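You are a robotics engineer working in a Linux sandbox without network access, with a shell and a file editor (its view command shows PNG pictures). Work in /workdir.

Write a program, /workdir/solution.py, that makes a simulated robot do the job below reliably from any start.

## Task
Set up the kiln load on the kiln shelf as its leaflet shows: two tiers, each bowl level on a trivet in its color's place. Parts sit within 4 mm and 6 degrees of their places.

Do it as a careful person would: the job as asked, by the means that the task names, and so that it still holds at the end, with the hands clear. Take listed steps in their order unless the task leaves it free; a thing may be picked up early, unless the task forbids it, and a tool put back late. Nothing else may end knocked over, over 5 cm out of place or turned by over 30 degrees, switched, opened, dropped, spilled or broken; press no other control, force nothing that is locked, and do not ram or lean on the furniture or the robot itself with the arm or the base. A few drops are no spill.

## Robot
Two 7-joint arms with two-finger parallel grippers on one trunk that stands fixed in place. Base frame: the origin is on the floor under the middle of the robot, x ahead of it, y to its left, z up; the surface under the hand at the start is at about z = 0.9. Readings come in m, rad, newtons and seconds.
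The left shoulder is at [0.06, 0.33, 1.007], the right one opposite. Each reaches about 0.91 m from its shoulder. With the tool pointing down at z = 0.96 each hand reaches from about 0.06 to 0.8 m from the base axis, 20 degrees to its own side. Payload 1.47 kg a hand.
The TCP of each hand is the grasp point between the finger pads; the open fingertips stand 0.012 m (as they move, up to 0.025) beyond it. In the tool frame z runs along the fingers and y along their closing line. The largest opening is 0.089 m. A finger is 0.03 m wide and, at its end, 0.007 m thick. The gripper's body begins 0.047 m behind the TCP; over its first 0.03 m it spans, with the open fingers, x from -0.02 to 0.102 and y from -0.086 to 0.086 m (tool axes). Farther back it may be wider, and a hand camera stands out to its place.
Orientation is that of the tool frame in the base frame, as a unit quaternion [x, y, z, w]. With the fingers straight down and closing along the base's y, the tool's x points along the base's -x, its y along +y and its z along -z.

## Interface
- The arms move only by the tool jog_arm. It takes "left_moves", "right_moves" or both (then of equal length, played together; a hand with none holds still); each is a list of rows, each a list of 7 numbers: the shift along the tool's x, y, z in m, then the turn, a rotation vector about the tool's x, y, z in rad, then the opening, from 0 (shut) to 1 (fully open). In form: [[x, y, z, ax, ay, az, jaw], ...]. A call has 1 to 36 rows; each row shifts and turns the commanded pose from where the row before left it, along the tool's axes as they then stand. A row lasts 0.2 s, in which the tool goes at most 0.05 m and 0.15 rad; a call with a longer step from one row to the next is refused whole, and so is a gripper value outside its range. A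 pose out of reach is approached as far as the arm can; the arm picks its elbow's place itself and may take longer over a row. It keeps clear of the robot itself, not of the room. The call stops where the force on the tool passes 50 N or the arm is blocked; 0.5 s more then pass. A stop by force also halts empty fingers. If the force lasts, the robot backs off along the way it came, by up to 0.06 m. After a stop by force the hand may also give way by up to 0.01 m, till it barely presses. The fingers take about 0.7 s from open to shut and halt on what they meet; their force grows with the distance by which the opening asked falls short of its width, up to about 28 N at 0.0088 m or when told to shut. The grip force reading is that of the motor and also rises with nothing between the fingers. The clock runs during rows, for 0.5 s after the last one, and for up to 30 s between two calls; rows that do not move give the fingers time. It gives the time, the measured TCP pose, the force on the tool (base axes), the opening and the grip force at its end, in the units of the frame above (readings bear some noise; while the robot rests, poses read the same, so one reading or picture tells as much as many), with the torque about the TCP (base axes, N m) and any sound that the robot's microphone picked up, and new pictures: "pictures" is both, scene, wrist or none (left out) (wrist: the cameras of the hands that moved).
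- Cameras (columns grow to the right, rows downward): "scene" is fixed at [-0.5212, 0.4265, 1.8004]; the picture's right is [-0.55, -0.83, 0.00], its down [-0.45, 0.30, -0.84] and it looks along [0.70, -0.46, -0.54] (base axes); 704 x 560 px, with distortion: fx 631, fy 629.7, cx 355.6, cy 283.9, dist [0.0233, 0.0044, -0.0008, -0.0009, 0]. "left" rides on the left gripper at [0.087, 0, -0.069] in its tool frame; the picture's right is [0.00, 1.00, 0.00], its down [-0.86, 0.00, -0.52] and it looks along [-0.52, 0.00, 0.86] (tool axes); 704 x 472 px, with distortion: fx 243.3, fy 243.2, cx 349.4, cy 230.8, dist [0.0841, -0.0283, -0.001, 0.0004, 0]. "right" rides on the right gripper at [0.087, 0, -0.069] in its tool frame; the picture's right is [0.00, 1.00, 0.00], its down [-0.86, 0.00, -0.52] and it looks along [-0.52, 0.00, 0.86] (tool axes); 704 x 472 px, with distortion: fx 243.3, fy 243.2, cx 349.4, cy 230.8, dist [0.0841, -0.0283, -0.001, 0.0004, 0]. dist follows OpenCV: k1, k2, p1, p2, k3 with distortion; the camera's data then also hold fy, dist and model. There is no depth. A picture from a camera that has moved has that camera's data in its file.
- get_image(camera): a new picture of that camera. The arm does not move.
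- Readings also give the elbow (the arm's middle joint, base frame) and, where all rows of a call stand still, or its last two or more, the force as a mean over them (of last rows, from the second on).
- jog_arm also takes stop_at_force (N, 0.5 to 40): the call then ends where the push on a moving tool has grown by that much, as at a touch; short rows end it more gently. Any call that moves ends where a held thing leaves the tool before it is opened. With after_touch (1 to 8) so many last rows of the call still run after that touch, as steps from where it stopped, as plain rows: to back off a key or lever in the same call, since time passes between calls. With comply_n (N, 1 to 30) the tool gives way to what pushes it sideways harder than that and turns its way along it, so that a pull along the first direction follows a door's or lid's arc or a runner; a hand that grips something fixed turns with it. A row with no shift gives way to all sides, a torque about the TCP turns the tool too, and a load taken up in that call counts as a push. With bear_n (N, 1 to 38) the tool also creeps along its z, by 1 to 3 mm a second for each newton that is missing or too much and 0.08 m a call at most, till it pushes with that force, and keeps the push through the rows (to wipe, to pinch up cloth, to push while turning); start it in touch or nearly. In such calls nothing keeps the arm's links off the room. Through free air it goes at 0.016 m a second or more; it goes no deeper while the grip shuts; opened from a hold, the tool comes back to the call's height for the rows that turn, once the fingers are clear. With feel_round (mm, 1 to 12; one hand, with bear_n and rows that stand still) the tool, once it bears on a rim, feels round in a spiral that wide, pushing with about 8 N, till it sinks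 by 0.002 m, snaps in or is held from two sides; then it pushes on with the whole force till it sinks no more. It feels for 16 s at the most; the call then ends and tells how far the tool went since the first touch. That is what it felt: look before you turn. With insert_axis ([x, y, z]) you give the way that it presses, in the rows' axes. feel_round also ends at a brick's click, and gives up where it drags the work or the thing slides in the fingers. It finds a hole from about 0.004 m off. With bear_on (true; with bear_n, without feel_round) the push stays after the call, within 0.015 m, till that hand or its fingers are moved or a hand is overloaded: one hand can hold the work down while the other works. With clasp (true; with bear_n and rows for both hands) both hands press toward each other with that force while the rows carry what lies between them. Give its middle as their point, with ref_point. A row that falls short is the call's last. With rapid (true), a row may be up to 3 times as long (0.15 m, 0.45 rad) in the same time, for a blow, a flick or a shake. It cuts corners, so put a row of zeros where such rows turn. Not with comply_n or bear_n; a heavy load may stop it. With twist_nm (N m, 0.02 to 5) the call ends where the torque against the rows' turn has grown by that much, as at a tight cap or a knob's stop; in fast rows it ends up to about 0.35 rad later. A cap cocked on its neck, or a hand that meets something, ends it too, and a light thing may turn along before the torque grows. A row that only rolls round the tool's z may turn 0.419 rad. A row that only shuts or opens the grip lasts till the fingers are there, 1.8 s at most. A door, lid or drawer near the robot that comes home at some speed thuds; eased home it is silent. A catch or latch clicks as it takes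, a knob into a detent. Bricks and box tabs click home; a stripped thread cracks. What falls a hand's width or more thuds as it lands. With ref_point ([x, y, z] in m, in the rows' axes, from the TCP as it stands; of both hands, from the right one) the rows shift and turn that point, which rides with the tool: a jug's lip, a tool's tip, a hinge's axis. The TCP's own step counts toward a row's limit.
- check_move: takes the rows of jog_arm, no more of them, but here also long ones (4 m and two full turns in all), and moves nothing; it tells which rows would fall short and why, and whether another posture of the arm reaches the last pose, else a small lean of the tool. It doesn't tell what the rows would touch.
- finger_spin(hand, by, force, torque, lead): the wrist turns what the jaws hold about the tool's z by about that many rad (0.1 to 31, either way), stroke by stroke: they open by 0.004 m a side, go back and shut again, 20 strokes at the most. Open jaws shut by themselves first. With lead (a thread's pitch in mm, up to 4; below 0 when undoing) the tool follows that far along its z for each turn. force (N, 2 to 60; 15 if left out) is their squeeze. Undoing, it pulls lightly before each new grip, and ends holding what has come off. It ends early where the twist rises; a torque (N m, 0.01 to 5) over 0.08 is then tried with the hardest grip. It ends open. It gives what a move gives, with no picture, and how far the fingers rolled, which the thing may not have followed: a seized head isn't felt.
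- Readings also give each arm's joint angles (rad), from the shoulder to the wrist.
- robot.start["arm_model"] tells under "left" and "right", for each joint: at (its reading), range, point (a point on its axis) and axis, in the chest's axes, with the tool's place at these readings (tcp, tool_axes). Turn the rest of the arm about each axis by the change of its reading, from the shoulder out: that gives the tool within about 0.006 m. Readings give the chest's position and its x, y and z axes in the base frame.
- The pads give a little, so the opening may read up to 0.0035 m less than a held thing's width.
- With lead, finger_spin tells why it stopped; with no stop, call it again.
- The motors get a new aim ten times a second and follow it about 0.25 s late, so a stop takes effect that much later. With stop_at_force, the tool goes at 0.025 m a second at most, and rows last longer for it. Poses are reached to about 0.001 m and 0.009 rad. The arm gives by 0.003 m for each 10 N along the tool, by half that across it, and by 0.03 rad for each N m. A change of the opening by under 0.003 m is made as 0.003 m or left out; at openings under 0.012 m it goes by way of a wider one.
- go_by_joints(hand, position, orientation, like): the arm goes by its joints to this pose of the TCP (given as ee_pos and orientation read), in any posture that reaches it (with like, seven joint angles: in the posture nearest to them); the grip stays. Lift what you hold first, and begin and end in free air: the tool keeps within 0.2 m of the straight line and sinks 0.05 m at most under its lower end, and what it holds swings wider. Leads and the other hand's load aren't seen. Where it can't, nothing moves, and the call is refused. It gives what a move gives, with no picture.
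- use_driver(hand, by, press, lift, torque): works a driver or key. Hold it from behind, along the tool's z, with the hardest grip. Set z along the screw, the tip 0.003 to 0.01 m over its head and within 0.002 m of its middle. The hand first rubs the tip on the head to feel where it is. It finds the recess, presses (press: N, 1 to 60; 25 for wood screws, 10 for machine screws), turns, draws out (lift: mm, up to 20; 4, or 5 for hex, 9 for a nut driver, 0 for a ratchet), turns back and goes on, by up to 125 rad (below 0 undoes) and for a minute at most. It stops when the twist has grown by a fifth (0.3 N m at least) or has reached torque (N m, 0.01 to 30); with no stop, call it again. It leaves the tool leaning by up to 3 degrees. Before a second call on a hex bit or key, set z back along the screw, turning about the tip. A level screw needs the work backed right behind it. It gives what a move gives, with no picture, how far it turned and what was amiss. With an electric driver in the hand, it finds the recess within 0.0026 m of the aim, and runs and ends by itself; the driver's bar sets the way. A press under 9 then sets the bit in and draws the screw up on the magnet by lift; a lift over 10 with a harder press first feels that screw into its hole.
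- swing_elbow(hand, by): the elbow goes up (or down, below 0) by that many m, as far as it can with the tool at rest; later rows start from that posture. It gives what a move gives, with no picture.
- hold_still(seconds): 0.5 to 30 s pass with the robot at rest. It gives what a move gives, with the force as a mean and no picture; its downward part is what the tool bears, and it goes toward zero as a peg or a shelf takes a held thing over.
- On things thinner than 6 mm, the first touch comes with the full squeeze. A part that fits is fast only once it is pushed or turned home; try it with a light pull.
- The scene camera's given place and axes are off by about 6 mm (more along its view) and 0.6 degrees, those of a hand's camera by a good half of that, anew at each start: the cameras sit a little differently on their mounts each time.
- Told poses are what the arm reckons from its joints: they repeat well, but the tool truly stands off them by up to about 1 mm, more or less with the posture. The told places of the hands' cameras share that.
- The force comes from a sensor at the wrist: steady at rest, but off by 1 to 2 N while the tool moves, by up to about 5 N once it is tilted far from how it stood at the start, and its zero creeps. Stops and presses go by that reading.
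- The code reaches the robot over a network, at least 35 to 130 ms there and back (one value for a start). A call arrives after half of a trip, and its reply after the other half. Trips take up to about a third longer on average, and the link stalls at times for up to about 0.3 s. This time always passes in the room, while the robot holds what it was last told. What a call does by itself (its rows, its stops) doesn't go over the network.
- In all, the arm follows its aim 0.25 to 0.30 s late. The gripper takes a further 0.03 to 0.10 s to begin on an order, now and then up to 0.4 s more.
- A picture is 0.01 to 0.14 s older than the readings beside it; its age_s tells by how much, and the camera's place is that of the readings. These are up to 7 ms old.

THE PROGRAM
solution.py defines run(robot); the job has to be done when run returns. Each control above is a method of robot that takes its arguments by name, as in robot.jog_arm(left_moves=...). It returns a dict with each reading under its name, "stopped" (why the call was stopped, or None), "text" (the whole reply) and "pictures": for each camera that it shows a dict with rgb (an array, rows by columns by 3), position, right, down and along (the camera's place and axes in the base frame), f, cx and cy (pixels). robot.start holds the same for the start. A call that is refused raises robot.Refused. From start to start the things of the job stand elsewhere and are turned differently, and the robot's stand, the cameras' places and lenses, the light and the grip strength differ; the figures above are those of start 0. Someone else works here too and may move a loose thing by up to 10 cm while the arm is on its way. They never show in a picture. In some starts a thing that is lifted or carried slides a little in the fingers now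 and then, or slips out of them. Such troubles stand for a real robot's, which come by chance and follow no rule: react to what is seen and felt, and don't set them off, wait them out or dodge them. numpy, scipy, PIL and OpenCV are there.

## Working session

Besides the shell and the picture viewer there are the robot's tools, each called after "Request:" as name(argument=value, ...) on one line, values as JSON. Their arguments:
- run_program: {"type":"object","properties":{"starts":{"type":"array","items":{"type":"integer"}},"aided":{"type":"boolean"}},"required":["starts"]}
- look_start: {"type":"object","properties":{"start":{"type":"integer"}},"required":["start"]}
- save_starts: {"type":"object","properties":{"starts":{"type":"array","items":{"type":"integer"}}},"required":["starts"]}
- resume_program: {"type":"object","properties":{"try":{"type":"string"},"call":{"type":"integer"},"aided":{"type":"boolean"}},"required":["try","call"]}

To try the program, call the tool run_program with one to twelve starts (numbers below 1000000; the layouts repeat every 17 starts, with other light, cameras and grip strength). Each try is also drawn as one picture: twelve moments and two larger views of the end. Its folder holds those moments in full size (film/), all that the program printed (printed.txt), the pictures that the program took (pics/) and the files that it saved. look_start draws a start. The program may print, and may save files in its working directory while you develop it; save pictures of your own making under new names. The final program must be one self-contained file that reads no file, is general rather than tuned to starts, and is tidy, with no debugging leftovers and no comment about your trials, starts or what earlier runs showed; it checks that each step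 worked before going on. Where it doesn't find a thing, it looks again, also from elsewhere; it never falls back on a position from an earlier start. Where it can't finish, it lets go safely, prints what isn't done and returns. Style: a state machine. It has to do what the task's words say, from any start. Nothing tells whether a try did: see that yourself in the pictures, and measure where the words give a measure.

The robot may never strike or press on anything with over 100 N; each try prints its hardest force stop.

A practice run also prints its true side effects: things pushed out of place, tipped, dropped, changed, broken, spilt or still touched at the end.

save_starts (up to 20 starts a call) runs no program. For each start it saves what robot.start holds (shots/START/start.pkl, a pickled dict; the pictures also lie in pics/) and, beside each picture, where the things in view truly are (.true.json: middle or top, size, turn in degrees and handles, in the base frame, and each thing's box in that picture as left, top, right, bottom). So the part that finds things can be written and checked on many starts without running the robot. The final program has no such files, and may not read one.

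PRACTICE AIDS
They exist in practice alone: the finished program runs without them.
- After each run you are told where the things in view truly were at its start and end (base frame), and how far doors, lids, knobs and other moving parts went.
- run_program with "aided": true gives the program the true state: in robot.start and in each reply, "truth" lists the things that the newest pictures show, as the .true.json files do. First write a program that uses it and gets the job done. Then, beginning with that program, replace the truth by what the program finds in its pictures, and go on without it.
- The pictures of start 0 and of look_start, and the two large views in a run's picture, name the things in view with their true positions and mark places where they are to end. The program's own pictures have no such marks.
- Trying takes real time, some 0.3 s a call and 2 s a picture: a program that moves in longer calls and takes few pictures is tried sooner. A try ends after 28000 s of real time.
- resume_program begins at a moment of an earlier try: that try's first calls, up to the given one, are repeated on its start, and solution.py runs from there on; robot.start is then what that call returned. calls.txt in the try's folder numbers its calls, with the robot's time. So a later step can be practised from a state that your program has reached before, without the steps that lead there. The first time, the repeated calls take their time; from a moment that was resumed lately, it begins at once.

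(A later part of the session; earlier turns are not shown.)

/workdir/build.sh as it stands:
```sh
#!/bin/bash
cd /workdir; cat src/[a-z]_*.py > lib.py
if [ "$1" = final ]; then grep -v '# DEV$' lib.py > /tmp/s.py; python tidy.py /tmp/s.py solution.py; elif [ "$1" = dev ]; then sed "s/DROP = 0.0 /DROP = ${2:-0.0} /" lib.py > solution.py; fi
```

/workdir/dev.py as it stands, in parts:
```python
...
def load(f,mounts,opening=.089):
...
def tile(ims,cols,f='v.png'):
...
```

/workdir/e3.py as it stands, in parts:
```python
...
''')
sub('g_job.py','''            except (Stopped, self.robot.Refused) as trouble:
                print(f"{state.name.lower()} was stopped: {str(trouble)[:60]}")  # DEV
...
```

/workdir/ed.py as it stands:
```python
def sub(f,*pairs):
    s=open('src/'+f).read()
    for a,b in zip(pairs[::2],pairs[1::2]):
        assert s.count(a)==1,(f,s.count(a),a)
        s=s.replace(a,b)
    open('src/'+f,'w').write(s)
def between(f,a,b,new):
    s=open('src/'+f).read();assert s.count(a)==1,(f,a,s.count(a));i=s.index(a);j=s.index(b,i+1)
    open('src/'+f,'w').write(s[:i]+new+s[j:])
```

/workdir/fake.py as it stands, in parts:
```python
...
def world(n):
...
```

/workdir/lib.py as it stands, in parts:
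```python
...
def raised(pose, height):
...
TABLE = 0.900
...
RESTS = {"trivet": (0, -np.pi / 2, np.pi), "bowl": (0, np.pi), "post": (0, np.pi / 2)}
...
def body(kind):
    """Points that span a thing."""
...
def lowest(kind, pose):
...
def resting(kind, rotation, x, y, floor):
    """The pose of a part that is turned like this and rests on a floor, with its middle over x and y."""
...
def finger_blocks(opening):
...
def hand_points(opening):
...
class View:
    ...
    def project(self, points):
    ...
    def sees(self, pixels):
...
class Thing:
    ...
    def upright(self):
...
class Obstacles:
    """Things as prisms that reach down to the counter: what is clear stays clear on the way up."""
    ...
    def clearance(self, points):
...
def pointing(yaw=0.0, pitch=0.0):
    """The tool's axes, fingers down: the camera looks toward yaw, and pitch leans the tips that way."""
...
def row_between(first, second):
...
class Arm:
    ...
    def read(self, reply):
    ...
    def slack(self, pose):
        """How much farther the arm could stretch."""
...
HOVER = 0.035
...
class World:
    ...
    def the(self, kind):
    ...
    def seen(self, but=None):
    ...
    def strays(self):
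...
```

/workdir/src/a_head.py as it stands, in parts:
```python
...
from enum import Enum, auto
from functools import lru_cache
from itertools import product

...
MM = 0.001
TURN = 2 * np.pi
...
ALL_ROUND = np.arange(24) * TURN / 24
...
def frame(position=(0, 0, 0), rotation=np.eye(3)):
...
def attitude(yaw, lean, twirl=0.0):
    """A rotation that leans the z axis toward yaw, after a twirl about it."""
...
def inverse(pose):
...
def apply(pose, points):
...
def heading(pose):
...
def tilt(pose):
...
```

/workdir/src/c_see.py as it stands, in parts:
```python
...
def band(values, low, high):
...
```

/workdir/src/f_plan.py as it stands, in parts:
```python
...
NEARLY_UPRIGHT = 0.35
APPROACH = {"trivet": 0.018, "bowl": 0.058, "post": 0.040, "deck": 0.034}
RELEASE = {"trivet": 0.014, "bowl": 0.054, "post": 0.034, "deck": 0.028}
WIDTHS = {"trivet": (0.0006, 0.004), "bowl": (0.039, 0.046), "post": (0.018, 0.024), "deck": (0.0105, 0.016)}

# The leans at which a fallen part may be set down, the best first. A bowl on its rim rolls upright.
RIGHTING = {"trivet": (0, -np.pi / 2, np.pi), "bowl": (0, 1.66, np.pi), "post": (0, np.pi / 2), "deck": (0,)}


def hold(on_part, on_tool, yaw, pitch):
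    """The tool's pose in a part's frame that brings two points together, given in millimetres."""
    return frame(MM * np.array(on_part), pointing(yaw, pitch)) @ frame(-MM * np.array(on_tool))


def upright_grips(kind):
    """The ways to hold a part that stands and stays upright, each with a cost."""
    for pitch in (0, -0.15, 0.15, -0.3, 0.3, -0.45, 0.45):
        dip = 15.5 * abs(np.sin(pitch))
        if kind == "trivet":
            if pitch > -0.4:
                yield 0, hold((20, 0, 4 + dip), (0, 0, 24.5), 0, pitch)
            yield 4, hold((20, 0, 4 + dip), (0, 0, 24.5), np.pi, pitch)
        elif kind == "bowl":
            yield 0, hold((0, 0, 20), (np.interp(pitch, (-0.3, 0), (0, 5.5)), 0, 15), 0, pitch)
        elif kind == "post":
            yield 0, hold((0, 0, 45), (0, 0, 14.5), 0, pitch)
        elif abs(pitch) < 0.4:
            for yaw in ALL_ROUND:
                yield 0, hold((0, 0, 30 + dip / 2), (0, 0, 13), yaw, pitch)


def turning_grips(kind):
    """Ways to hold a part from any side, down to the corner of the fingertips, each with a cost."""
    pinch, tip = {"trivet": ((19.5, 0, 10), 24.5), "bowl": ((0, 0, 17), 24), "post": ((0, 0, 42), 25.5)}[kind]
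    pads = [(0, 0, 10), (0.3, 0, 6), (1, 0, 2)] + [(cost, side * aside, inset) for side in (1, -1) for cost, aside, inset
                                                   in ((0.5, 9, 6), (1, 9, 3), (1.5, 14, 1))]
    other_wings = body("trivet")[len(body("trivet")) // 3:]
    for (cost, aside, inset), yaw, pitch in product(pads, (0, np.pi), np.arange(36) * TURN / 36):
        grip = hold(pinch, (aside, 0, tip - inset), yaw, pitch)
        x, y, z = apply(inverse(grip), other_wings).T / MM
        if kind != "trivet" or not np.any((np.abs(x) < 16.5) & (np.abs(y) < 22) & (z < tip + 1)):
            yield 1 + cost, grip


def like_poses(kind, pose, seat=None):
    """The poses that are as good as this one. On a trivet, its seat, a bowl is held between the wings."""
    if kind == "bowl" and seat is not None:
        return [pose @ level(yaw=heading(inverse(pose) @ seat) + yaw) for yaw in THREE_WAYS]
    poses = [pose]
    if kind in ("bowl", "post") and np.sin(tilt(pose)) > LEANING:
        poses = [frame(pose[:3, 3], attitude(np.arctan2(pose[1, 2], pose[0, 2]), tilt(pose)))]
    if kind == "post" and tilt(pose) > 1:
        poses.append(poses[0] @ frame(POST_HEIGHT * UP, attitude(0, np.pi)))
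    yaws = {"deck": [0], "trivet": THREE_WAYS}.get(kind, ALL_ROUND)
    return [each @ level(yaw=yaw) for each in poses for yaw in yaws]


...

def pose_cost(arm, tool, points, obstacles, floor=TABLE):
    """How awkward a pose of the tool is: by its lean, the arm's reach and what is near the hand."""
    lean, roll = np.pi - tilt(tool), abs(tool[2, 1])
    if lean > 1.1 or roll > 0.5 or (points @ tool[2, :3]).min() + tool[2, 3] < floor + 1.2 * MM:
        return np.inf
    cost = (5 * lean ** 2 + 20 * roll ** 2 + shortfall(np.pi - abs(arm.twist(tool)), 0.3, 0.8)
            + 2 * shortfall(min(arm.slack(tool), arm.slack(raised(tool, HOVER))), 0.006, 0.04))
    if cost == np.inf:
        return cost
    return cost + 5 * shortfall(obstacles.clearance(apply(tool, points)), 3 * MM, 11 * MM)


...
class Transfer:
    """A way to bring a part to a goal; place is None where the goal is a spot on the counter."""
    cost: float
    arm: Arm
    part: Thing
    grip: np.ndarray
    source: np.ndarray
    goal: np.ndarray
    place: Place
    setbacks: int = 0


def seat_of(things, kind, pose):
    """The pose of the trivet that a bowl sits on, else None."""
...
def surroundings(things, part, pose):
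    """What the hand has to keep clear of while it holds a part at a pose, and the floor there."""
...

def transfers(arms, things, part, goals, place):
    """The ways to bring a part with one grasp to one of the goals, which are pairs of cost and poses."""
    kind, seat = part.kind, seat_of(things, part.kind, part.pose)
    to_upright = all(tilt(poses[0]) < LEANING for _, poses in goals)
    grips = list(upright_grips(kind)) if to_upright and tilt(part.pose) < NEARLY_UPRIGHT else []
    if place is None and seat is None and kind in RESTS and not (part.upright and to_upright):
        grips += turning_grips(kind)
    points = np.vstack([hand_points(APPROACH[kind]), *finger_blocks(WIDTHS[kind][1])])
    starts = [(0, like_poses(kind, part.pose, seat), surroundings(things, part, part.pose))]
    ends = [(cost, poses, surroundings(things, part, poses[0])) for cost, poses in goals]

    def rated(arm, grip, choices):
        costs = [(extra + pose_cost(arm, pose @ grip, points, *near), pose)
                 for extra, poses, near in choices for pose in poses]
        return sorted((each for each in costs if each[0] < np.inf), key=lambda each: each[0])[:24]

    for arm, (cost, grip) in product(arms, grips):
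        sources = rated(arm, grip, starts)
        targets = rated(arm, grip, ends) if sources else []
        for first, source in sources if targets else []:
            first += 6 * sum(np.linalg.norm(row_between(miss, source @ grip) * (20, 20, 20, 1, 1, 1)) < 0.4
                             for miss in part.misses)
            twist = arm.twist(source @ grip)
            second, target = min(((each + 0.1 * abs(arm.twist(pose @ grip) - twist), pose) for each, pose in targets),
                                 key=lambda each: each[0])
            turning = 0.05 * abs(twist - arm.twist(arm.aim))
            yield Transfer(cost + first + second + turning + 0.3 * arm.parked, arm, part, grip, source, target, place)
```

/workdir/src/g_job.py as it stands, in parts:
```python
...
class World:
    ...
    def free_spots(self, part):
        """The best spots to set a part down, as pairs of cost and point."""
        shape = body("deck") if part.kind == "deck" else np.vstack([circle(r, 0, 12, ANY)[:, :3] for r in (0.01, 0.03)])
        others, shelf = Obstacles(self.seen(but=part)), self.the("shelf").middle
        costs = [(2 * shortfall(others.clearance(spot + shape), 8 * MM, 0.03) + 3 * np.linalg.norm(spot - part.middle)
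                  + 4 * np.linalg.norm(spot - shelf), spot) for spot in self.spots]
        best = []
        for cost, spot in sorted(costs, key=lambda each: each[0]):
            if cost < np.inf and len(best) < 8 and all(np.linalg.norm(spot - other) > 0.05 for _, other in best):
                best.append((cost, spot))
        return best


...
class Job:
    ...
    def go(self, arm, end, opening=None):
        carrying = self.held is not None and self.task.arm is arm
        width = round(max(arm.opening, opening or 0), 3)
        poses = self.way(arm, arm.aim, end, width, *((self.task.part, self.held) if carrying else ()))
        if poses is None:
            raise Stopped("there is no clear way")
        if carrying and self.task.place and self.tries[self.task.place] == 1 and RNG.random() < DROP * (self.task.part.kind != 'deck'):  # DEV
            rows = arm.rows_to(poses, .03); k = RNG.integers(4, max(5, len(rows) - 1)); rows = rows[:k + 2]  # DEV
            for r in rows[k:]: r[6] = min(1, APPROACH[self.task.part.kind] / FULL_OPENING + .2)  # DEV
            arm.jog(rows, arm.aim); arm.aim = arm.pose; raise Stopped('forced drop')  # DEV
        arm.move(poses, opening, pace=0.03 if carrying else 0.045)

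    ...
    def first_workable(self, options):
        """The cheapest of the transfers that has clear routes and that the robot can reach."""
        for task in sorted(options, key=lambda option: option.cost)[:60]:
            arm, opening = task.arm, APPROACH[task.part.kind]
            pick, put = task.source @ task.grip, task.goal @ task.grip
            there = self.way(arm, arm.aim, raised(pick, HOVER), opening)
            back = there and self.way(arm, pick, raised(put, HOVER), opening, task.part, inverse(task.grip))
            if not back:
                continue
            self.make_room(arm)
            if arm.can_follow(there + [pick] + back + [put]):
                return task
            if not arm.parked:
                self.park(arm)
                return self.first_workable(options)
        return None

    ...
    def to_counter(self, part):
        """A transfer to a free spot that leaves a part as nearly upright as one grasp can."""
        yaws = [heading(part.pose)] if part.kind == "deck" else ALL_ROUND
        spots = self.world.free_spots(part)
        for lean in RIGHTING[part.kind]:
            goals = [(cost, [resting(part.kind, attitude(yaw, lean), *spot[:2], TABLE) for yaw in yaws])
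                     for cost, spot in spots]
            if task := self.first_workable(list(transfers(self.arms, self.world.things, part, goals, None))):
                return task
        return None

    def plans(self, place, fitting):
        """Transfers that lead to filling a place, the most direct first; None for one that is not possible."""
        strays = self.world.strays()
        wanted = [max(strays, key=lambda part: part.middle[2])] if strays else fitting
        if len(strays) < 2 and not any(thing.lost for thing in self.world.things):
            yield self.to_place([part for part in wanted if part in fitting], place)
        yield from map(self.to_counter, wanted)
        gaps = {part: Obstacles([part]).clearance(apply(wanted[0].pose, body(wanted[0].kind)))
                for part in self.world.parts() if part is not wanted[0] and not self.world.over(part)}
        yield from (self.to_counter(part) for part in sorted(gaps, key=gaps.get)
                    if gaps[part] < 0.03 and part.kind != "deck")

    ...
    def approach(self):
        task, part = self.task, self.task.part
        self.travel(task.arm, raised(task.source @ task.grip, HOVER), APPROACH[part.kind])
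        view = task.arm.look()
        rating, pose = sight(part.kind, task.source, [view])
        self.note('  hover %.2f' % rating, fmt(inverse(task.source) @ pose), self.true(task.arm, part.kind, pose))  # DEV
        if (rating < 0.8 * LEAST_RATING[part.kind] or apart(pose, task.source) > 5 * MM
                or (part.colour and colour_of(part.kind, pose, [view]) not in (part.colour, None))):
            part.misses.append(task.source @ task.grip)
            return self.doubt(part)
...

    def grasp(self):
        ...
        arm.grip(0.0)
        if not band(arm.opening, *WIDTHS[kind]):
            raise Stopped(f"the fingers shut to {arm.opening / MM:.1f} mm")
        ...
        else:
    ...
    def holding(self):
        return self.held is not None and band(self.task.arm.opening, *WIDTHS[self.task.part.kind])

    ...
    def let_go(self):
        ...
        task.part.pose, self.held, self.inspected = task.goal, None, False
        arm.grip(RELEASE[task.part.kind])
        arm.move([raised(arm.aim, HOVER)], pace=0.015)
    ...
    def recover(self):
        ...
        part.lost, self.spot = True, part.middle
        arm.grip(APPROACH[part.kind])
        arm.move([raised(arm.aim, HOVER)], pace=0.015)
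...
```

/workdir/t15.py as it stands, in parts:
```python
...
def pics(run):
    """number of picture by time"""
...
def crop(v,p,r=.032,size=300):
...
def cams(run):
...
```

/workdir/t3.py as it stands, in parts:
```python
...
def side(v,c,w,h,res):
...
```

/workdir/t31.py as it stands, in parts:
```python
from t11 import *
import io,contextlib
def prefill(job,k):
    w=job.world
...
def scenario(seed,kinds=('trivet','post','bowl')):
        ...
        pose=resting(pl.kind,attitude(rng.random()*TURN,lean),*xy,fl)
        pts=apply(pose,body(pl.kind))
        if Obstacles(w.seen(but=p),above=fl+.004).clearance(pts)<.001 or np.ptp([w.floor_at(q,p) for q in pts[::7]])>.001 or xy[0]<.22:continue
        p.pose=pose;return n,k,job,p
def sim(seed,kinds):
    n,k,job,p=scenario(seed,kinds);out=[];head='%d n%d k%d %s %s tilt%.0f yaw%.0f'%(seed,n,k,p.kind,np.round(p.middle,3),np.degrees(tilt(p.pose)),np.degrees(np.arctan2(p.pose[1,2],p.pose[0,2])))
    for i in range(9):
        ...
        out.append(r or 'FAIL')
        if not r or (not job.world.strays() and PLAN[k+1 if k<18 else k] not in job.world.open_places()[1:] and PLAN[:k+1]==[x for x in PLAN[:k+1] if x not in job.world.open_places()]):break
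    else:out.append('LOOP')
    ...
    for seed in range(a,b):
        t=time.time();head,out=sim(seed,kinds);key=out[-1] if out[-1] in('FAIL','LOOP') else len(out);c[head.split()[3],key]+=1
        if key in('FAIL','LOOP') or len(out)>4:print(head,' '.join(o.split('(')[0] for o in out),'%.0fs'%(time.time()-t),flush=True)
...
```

```bash
cd /workdir && grep -n "APPROACH\[\|RELEASE\[\|WIDTHS\[\|\.grip\b" src/*.py | cut -c1-170; python - <<'E'
from ed import *
between('f_plan.py','APPROACH = {"trivet"','def like_poses','''# The leans at which a fallen part may be set down, the best first. A bowl on its rim rolls upright.
RIGHTING = {"trivet": (0, -np.pi / 2, np.pi), "bowl": (0, 1.66, np.pi), "post": (0, np.pi / 2), "deck": (0,)}


@dataclass(frozen=True)
class Jaws:
    """The fingers' opening on the way in and on the way out, and its bounds while they hold a part."""
    approach: float
    release: float
    least: float
    most: float

    @cached_property
    def points(self):
        return np.vstack([hand_points(self.approach), *finger_blocks(self.most)])


JAWS = {"trivet": Jaws(0.018, 0.014, 0.0006, 0.004), "bowl": Jaws(0.058, 0.054, 0.039, 0.046),
        "post": Jaws(0.040, 0.034, 0.018, 0.024), "deck": Jaws(0.034, 0.028, 0.0105, 0.016)}
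END_TO_END = Jaws(0.073, 0.067, 0.051, 0.057)


@dataclass(frozen=True, eq=False)
class Grip:
    """A way to hold a part; pose is the tool's in the part's frame."""
    cost: float
    pose: np.ndarray
    jaws: Jaws


def hold(on_part, on_tool, rotation):
    """The tool's pose in a part's frame that brings two points together, given in millimetres."""
    return frame(MM * np.array(on_part), rotation) @ frame(-MM * np.array(on_tool))


def upright_grips(kind):
    """The ways to hold a part that stands and stays upright."""
    jaws = JAWS[kind]
    for pitch in (0, -0.15, 0.15, -0.3, 0.3, -0.45, 0.45):
        dip, ahead = 15.5 * abs(np.sin(pitch)), pointing(0, pitch)
        if kind == "trivet":
            if pitch > -0.4:
                yield Grip(0, hold((20, 0, 4 + dip), (0, 0, 24.5), ahead), jaws)
            yield Grip(4, hold((20, 0, 4 + dip), (0, 0, 24.5), pointing(np.pi, pitch)), jaws)
        elif kind == "bowl":
            yield Grip(0, hold((0, 0, 20), (np.interp(pitch, (-0.3, 0), (0, 5.5)), 0, 15), ahead), jaws)
        elif kind == "post":
            yield Grip(0, hold((0, 0, 45), (0, 0, 14.5), ahead), jaws)
        elif abs(pitch) < 0.4:
            for yaw in ALL_ROUND:
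                yield Grip(0, hold((0, 0, 30 + dip / 2), (0, 0, 13), pointing(yaw, pitch)), jaws)


# Points of the pads, down to their corners: a cost, and millimetres beside the middle and behind the tip.
PAD_POINTS = ((1, 0, 10), (1.3, 0, 6), (2, 0, 2), (1.5, 9, 6), (1.5, -9, 6), (2, 9, 3), (2, -9, 3),
              (2.5, 14, 1), (2.5, -14, 1))


def turning_grips(kind):
    """Ways to hold a part from any side."""
    pinch, tip = {"trivet": ((19.5, 0, 10), 24.5), "bowl": ((0, 0, 17), 24), "post": ((0, 0, 42), 25.5)}[kind]
    other_wings = body("trivet")[len(body("trivet")) // 3:]
    for cost, aside, inset in PAD_POINTS:
        for yaw, pitch in product((0, np.pi), np.arange(36) * TURN / 36):
            pose = hold(pinch, (aside, 0, tip - inset), pointing(yaw, pitch))
            x, y, z = apply(inverse(pose), other_wings).T / MM
            if kind != "trivet" or not np.any((np.abs(x) < 16.5) & (np.abs(y) < 22) & (z < tip + 1)):
                yield Grip(cost, pose, JAWS[kind])
        if kind == "post":
            rotation = np.array([[0, 0, 1], [1, 0, 0], [0, 1, 0]])
            yield Grip(cost + 1, hold((0, 0, 27.5), (aside, 0, 22.3 - inset), rotation), END_TO_END)


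''')
between('f_plan.py','def pose_cost','    cost = (5 * lean','''def can_lean(tool, points, floor):
    """Whether the hand leans no more than it may, and stays off the floor."""
    return (tilt(tool) > np.pi - 1.1 and abs(tool[2, 1]) < 0.5
            and (points @ tool[2, :3]).min() + tool[2, 3] > floor + 1.2 * MM)


def pose_cost(arm, tool, points, obstacles, floor=TABLE):
    """How awkward a pose of the tool is: by its lean, the arm's reach and what is near the hand."""
    if not can_lean(tool, points, floor):
        return np.inf
    lean, roll = np.pi - tilt(tool), tool[2, 1]
''')
sub('f_plan.py','''    grip: np.ndarray
    source''','''    grip: np.ndarray
    jaws: Jaws
    source''')
s=open('src/f_plan.py').read();i=s.index('def transfers(')
open('src/f_plan.py','w').write(s[:i]+'''def suiting(grips, kind, *poses):
    """The grips with which the hand can hold a part that rests at each of the poses."""
    floors = [lowest(kind, pose) for pose in poses]
    return [grip for grip in grips
            if all(can_lean(pose @ grip.pose, grip.jaws.points, floor) for pose, floor in zip(poses, floors))]


def halfway_goals(arms, things, part, goals, next_lean):
    """The goals from which a second grasp can turn a part on to the next lean, with the cost of that."""
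    first, second = goals[0][1][0], resting(part.kind, attitude(0, next_lean), 0, 0, TABLE)
    grips = sorted(suiting(turning_grips(part.kind), part.kind, first, second), key=lambda grip: grip.cost)[:8]
    for cost, poses in goals:
        near = surroundings(things, part, poses[0])
        for pose in poses[::2]:
            onward = min(pose_cost(arm, pose @ grip.pose, grip.jaws.points, *near)
                         for arm, grip in product(arms, grips))
            if onward < np.inf:
                yield cost + onward, [pose]


def transfers(arms, things, part, goals, place):
    """The ways to bring a part with one grasp to one of the goals.

    These are pairs of cost and poses, the cheapest first. The poses all lean alike.
    """
    kind, seat, sample = part.kind, seat_of(things, part.kind, part.pose), goals[0][1][0]
    grips = list(upright_grips(kind)) if max(tilt(sample), tilt(part.pose)) < NEARLY_UPRIGHT else []
    if place is None and seat is None and kind in RESTS:
        grips += suiting(turning_grips(kind), kind, sample)
    starts = [(0, like_poses(kind, part.pose, seat), surroundings(things, part, part.pose))]
    ends = [(cost, poses, surroundings(things, part, poses[0])) for cost, poses in goals]

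    def rated(arm, grip, choices):
        costs = ((extra + pose_cost(arm, pose @ grip.pose, grip.jaws.points, *near), pose)
                 for extra, poses, near in choices for pose in poses)
        return list(islice((each for each in costs if each[0] < np.inf), 24))

    for arm, grip in product(arms, grips):
        sources = rated(arm, grip, starts)
        targets = [(cost, pose, arm.twist(pose @ grip.pose)) for cost, pose in rated(arm, grip, ends * bool(sources))]
        for first, source in sources if targets else []:
            pick, twist = source @ grip.pose, arm.twist(source @ grip.pose)
            misses = sum(np.linalg.norm(row_between(miss, pick) * (20, 20, 20, 1, 1, 1)) < 0.4 for miss in part.misses)
            second, target = min(((cost + 0.1 * abs(turned - twist), pose) for cost, pose, turned in targets),
                                 key=lambda each: each[0])
            effort = 0.05 * abs(twist - arm.twist(arm.aim)) + 0.3 * arm.parked
            yield Transfer(grip.cost + first + second + effort + 6 * misses, arm, part, grip.pose, grip.jaws,
                           source, target, place)
''')
sub('a_head.py','from functools import lru_cache\nfrom itertools import product','from functools import cached_property, lru_cache\nfrom itertools import islice, product')
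sub('g_job.py','min(1, APPROACH[self.task.part.kind] / FULL','min(1, self.task.jaws.approach / FULL',
'arm, opening = task.arm, APPROACH[task.part.kind]','arm, opening = task.arm, task.jaws.approach',
'HOVER), APPROACH[part.kind])','HOVER), task.jaws.approach)',
'if not band(arm.opening, *WIDTHS[kind]):','if not band(arm.opening, task.jaws.least, task.jaws.most):',
'band(self.task.arm.opening, *WIDTHS[self.task.part.kind])','band(self.task.arm.opening, self.task.jaws.least, self.task.jaws.most)',
'arm.grip(RELEASE[task.part.kind])','arm.grip(task.jaws.release)',
'arm.grip(APPROACH[part.kind])','arm.grip(task.jaws.approach)',
'len(best) < 8 and','len(best) < 20 and')
between('g_job.py','''        yaws = [heading(part.pose)] if''','''    def plans(''','''        kind, things, spots = part.kind, self.world.things, self.world.free_spots(part)
        yaws = [heading(part.pose)] if kind == "deck" else ALL_ROUND
        for better, lean in zip((None, *RIGHTING[kind]), RIGHTING[kind]):
            goals = [(cost, [resting(kind, attitude(yaw, lean), *spot[:2], TABLE) for yaw in yaws])
                     for cost, spot in spots]
            if goals and lean and lean in RESTS[kind]:
                goals = sorted(halfway_goals(self.arms, things, part, goals, better), key=lambda goal: goal[0])
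            if goals and (task := self.first_workable(list(transfers(self.arms, things, part, goals, None)))):
                return task
        return None

''')
E
./build.sh; export OMP_NUM_THREADS=1; (timeout 500 python t31.py 0 40 > f1.txt 2>&1 &) ; timeout 500 python t31.py 40 80 > f2.txt 2>&1; sleep 20; cat f1.txt f2.txt
```

```text
src/f_plan.py:154:    points = np.vstack([hand_points(APPROACH[kind]), *finger_blocks(WIDTHS[kind][1])])
src/g_job.py:313:            for r in rows[k:]: r[6] = min(1, APPROACH[self.task.part.kind] / FULL_OPENING + .2)  # DEV
src/g_job.py:383:            arm, opening = task.arm, APPROACH[task.part.kind]
src/g_job.py:384:            pick, put = task.source @ task.grip, task.goal @ task.grip
src/g_job.py:386:            back = there and self.way(arm, pick, raised(put, HOVER), opening, task.part, inverse(task.grip))
src/g_job.py:461:        self.note(place.name if t.place else 'ASIDE %s %s tilt %.0f>%.0f' % (t.part.kind, np.round(t.goal[:2, 3], 2), np.degrees(tilt(t.source)), np.degr
src/g_job.py:471:        self.travel(task.arm, raised(task.source @ task.grip, HOVER), APPROACH[part.kind])
src/g_job.py:477:            part.misses.append(task.source @ task.grip)
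src/g_job.py:485:        tool = task.source @ task.grip
src/g_job.py:491:        arm.grip(0.0)
src/g_job.py:492:        if not band(arm.opening, *WIDTHS[kind]):
src/g_job.py:498:            self.held[1, 3] = inverse(task.grip)[1, 3]
src/g_job.py:503:        self.note('  shut %.1f' % (arm.opening / MM), '%.2f' % rate(kind, [arm.pose @ self.held], [view])[0], fmt(task.grip @ self.held), self.true(arm, 
src/g_job.py:516:        return self.held is not None and band(self.task.arm.opening, *WIDTHS[self.task.part.kind])
src/g_job.py:565:        arm.grip(RELEASE[task.part.kind])
src/g_job.py:643:        arm.grip(APPROACH[part.kind])
[(('bowl', 2), 17), (('bowl', 3), 1), (('post', 2), 7), (('post', 3), 1), (('trivet', 2), 2), (('trivet', 3), 9), (('trivet', 4), 3)]
[(('bowl', 2), 15), (('post', 2), 9), (('post', 3), 1), (('trivet', 2), 3), (('trivet', 3), 11), (('trivet', 4), 1)]
```

```bash
cd /workdir && python - <<'E'
s=open('t31.py').read()
s=s.replace("        pts=apply(pose,body(pl.kind))\n","""        if ROLL:
            o=rng.choice([w.the('leaflet'),w.the('shelf'),w.the('deck'),w.the('jar'),w.things[rng.integers(len(w.things))]])
            if o is p or o.place:continue
            a=heading(o.pose)+(np.pi if o.kind=='leaflet' else rng.integers(4)*TURN/4 if o.kind in('shelf','deck') else rng.random()*TURN);d=np.array([np.cos(a),np.sin(a)]);side=rng.uniform(-1,1)*{'leaflet':.2,'shelf':.09,'deck':.09}.get(o.kind,.01)*np.array([-d[1],d[0]])
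            fl=TABLE;lean=np.pi/2 if pl.kind=='post' else rng.choice(RESTS[pl.kind]);yw=a+np.pi/2 if pl.kind=='post' else rng.random()*TURN
            for r in np.arange(0,.2,.001):
                xy=o.pose[:2,3]+r*d+side;pose=resting(pl.kind,attitude(yw,lean),*xy,fl)
                if Obstacles([o]).clearance(apply(pose,body(pl.kind)))>0:break
            if o.kind=='leaflet':pose[:2,3]-=.003*d
            if Obstacles([t for t in w.seen(but=p) if t is not o]).clearance(apply(pose,body(pl.kind)))<.001 or xy[0]<.22 or np.linalg.norm(xy-w.the('shelf').pose[:2,3])>.33:continue
            p.pose=pose;p.by=o.kind;return n,k,job,p
        pts=apply(pose,body(pl.kind))
""").replace("import io,contextlib","import io,contextlib\nROLL=os.environ.get('ROLL')").replace("np.degrees(np.arctan2(p.pose[1,2],p.pose[0,2])))","np.degrees(np.arctan2(p.pose[1,2],p.pose[0,2])))+' '+getattr(p,'by','')").replace("c[head.split()[3],key]+=1","c[head.split()[3],key]+=1;c['maxtime']=max(c['maxtime'],round(time.time()-t))").replace("or (not job.world.strays() and","or (not job.world.strays() and")
open('t31.py','w').write(s)
E
export OMP_NUM_THREADS=1; (ROLL=1 timeout 550 python t31.py 100 160 > f1.txt 2>&1 &) ; ROLL=1 timeout 550 python t31.py 160 210 post > f2.txt 2>&1; sleep 20; cat f1.txt f2.txt
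```

```text
111 n7 k2 trivet [0.59  0.081 0.912] tilt90 yaw-58 jar ASIDE0>0tL2.1 FAIL 6s
115 n7 k8 post [0.563 0.055 0.911] tilt90 yaw37 jar FAIL 2s
121 n0 k10 post [0.376 0.257 0.911] tilt90 yaw-39 jar FAIL 2s
135 n7 k10 post [0.458 0.092 0.911] tilt90 yaw-89 jar ASIDE0>0tL1.3 FAIL 7s
137 n3 k10 post [0.357 0.103 0.911] tilt90 yaw-86 jar ASIDE0>0tL2.5 FAIL 6s
145 n10 k5 bowl [0.595 0.251 0.91 ] tilt180 yaw70 jar ASIDE0>0tL2.9 FAIL 3s
146 n1 k11 post [0.508 0.209 0.911] tilt90 yaw-105 jar FAIL 2s
151 n11 k9 post [ 0.681 -0.225  0.911] tilt90 yaw-90 leaflet FAIL 2s
152 n10 k4 bowl [0.583 0.21  0.91 ] tilt180 yaw-124 jar ASIDE0>0tL3.0 FAIL 3s
155 n2 k17 bowl [0.501 0.03  0.91 ] tilt180 yaw-63 jar FAIL 1s
[('maxtime', 18), (('bowl', 'FAIL'), 3), (('bowl', 1), 8), (('bowl', 2), 11), (('bowl', 3), 3), (('bowl', 4), 1), (('post', 'FAIL'), 6), (('post', 3), 11), (('trivet', 'FAIL'), 1), (('trivet', 1), 6), (('trivet', 2), 1), (('trivet', 3), 6), (('trivet', 4), 3)]
169 n15 k9 post [0.41  0.179 0.911] tilt90 yaw-13 jar ASIDE0>0pL1.4 FAIL 21s
170 n2 k8 post [0.471 0.062 0.911] tilt90 yaw-57 jar ASIDE0>0pL1.4 FAIL 21s
177 n10 k9 post [0.57  0.211 0.911] tilt90 yaw57 jar FAIL 2s
178 n15 k11 post [0.472 0.206 0.911] tilt90 yaw61 jar FAIL 2s
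190 n5 k10 post [0.664 0.221 0.911] tilt90 yaw-88 leaflet ASIDE0>0tL5.5 ASIDE0>0tL2.8 FAIL 7s
194 n3 k9 post [0.479 0.083 0.911] tilt90 yaw81 jar FAIL 2s
195 n7 k11 post [0.474 0.058 0.911] tilt90 yaw-53 jar FAIL 2s
197 n1 k8 post [0.581 0.138 0.911] tilt90 yaw16 jar FAIL 2s
201 n1 k10 post [0.624 0.167 0.911] tilt90 yaw50 jar FAIL 2s
208 n0 k10 post [0.376 0.257 0.911] tilt90 yaw-54 jar FAIL 2s
209 n9 k11 post [0.397 0.092 0.911] tilt90 yaw-14 jar FAIL 2s
[('maxtime', 21), (('post', 'FAIL'), 11), (('post', 2), 3), (('post', 3), 35), (('post', 4), 1)]
```

```bash
cd /workdir && cat > t37.py <<'E'
from t31 import *
import lib
for seed,kinds in ((115,0),(121,0),(146,0),(151,0),(155,0),(111,0),(145,0),(177,1),(194,1),(190,1),(169,1)):
    n,k,job,p=scenario(seed,['post'] if kinds else ('trivet','post','bowl'));w=job.world;kind=p.kind
    lean=RIGHTING[kind][-1] if kind!='trivet' else -np.pi/2
    sample=resting(kind,attitude(0,lean),0,0,TABLE);G=suiting(turning_grips(kind),kind,sample);near=surroundings(w.things,p,p.pose)
    R=[]
    for g in G:
        for q in like_poses(kind,p.pose):
            tool=q@g.pose
            if can_lean(tool,g.jaws.points,near[1]):
                R.append((near[0].clearance(apply(tool,g.jaws.points)),max(min(a.slack(tool),a.slack(raised(tool,HOVER))) for a in job.arms if abs(a.twist(tool))<np.pi-.3) if any(abs(a.twist(tool))<np.pi-.3 for a in job.arms) else -1,pitch(tool),tool[2,1]))
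    R.sort(reverse=True);goals=[(c,[resting(kind,attitude(y,lean),*s[:2],TABLE) for y in ALL_ROUND]) for c,s in w.free_spots(p)]
    T=list(transfers(job.arms,w.things,p,goals,None))
    print(seed,kind,p.by,np.round(p.middle,2),np.round(w.the('jar').middle,2),len(R),np.round(R[:3],3).tolist(),'T',len(T))
E
ROLL=1 python t37.py; python - <<'E'
from t15 import *
P=pics('018_start14');C=cams('018_start14');vs=[load(f,C) for t,f in P if t<80]
p=np.array([.42,.2,.96]);vs=[v for v in vs if v.sees(v.project(p[None]))[0] and .12<np.linalg.norm((v.eye-p)[:2])<.4][:4]
tile([crop(v,p,.1,380)[0] for v in vs],4)
E
```

```text
115 post jar [0.56 0.06 0.91] [0.52 0.1  0.96] 396 [[0.0, 0.316, -1.047, -0.0], [0.0, 0.315, -1.047, -0.0], [0.0, 0.314, -1.047, -0.0]] T 0
121 post jar [0.38 0.26 0.91] [0.42 0.3  0.96] 396 [[0.001, 0.372, 0.524, -0.0], [0.001, 0.398, -1.047, 0.0], [0.0, 0.577, -1.047, -0.259]] T 0
146 post jar [0.51 0.21 0.91] [0.57 0.2  0.96] 396 [[0.002, 0.041, 0.524, -0.0], [0.001, 0.442, -1.047, 0.0], [0.001, 0.441, -1.047, 0.0]] T 0
151 post leaflet [ 0.68 -0.23  0.91] [0.47 0.1  0.96] 396 [[0.006, -0.132, 0.0, -0.0], [0.002, -0.135, 0.0, -0.0], [0.002, -0.134, 0.0, -0.0]] T 0
155 bowl jar [0.5  0.03 0.91] [0.52 0.1  0.96] 624 [[0.002, 0.252, -0.698, 0.0], [0.002, 0.252, -0.698, 0.0], [0.0, 0.373, -1.047, 0.0]] T 0
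111 trivet jar [0.59 0.08 0.91] [0.52 0.1  0.96] 204 [[0.005, 0.016, -0.349, -0.0], [0.005, 0.016, 0.349, -0.0], [0.004, 0.017, 0.349, -0.0]] T 3
145 bowl jar [0.6  0.25 0.91] [0.52 0.25 0.96] 624 [[0.001, -0.032, 0.698, -0.0], [0.001, -0.032, 0.698, -0.0], [0.001, -0.207, -0.698, 0.0]] T 0
177 post jar [0.57 0.21 0.91] [0.52 0.25 0.96] 396 [[0.001, 0.023, 0.524, -0.0], [0.0, 0.37, -1.047, -0.0], [0.0, 0.369, -1.047, -0.0]] T 0
194 post jar [0.48 0.08 0.91] [0.42 0.1  0.96] 396 [[0.001, 0.059, 0.524, -0.0], [0.0, 0.405, -1.047, -0.0], [0.0, 0.404, -1.047, -0.0]] T 0
190 post leaflet [0.66 0.22 0.91] [0.52 0.25 0.96] 396 [[0.0, 0.29, -1.047, 0.0], [0.0, 0.288, -1.047, 0.0], [0.0, 0.287, -1.047, 0.0]] T 0
169 post jar [0.41 0.18 0.91] [0.42 0.24 0.96] 396 [[0.0, 0.542, -1.047, 0.259], [0.0, 0.537, -1.047, -0.0], [0.0, 0.535, -1.047, -0.0]] T 0
```

View /workdir/v.png

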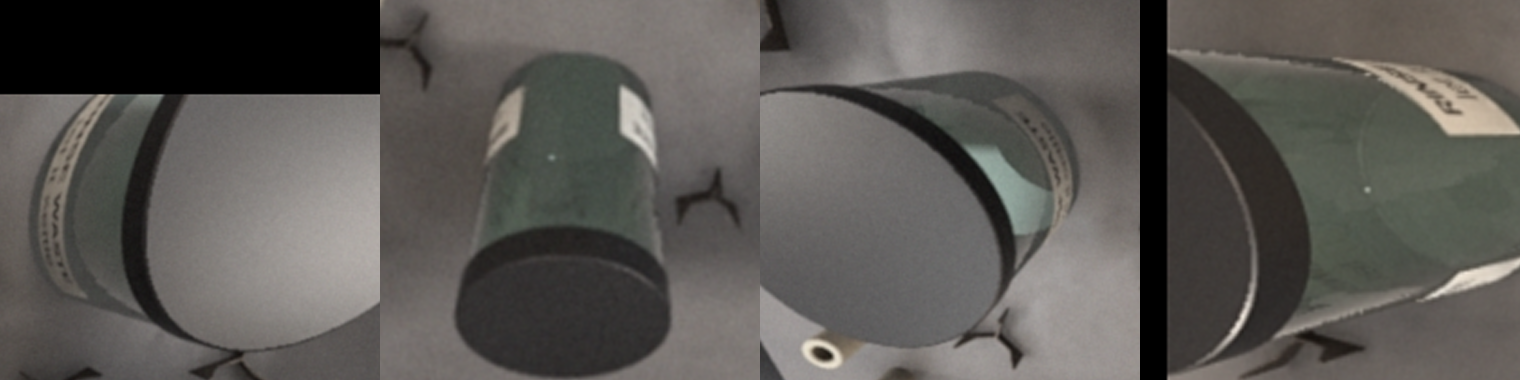

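```bash
cd /workdir && python - <<'E'
from ed import *
sub('f_plan.py','''        if kind == "post":
            rotation = np.array([[0, 0, 1], [1, 0, 0], [0, 1, 0]])
            yield Grip(cost + 1, hold((0, 0, 27.5), (aside, 0, 22.3 - inset), rotation), END_TO_END)
''','''    if kind == "post":
        crosswise = np.array([[0, 0, 1], [1, 0, 0], [0, 1, 0]])
        for aside, inset in product((0, 9, -9, 20, -20), (6, 1, -4)):
            if np.hypot(max(abs(aside) - 15.5, 0), min(inset, 0)) < 5:
                cost = 2 + abs(aside) / 10 + (6 - inset) / 5
                yield Grip(cost, hold((0, 0, 27.5), (aside, 0, 22.3 - inset), crosswise), END_TO_END)
''')
E
./build.sh; export OMP_NUM_THREADS=1; (ROLL=1 timeout 550 python t31.py 100 160 > f1.txt 2>&1 &) ; ROLL=1 timeout 550 python t31.py 160 210 post > f2.txt 2>&1; sleep 20; cat f1.txt f2.txt
```

```text
111 n7 k2 trivet [0.59  0.081 0.912] tilt90 yaw-58 jar ASIDE0>0tL2.1 FAIL 5s
115 n7 k8 post [0.563 0.055 0.911] tilt90 yaw37 jar FAIL 2s
145 n10 k5 bowl [0.595 0.251 0.91 ] tilt180 yaw70 jar ASIDE0>0tL2.9 FAIL 3s
151 n11 k9 post [ 0.681 -0.225  0.911] tilt90 yaw-90 leaflet FAIL 2s
152 n10 k4 bowl [0.583 0.21  0.91 ] tilt180 yaw-124 jar ASIDE0>0tL3.0 FAIL 3s
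155 n2 k17 bowl [0.501 0.03  0.91 ] tilt180 yaw-63 jar FAIL 1s
[('maxtime', 17), (('bowl', 'FAIL'), 3), (('bowl', 1), 8), (('bowl', 2), 11), (('bowl', 3), 3), (('bowl', 4), 1), (('post', 'FAIL'), 2), (('post', 3), 15), (('trivet', 'FAIL'), 1), (('trivet', 1), 6), (('trivet', 2), 1), (('trivet', 3), 6), (('trivet', 4), 3)]
177 n10 k9 post [0.57  0.211 0.911] tilt90 yaw57 jar FAIL 2s
190 n5 k10 post [0.664 0.221 0.911] tilt90 yaw-88 leaflet ASIDE0>0tL5.5 ASIDE0>0tL2.8 FAIL 7s
201 n1 k10 post [0.624 0.167 0.911] tilt90 yaw50 jar FAIL 2s
[('maxtime', 20), (('post', 'FAIL'), 3), (('post', 2), 3), (('post', 3), 43), (('post', 4), 1)]
```

```bash
cd /workdir && ./build.sh dev 0.3 && python -c "import solution"
```

```text
(no output)
```

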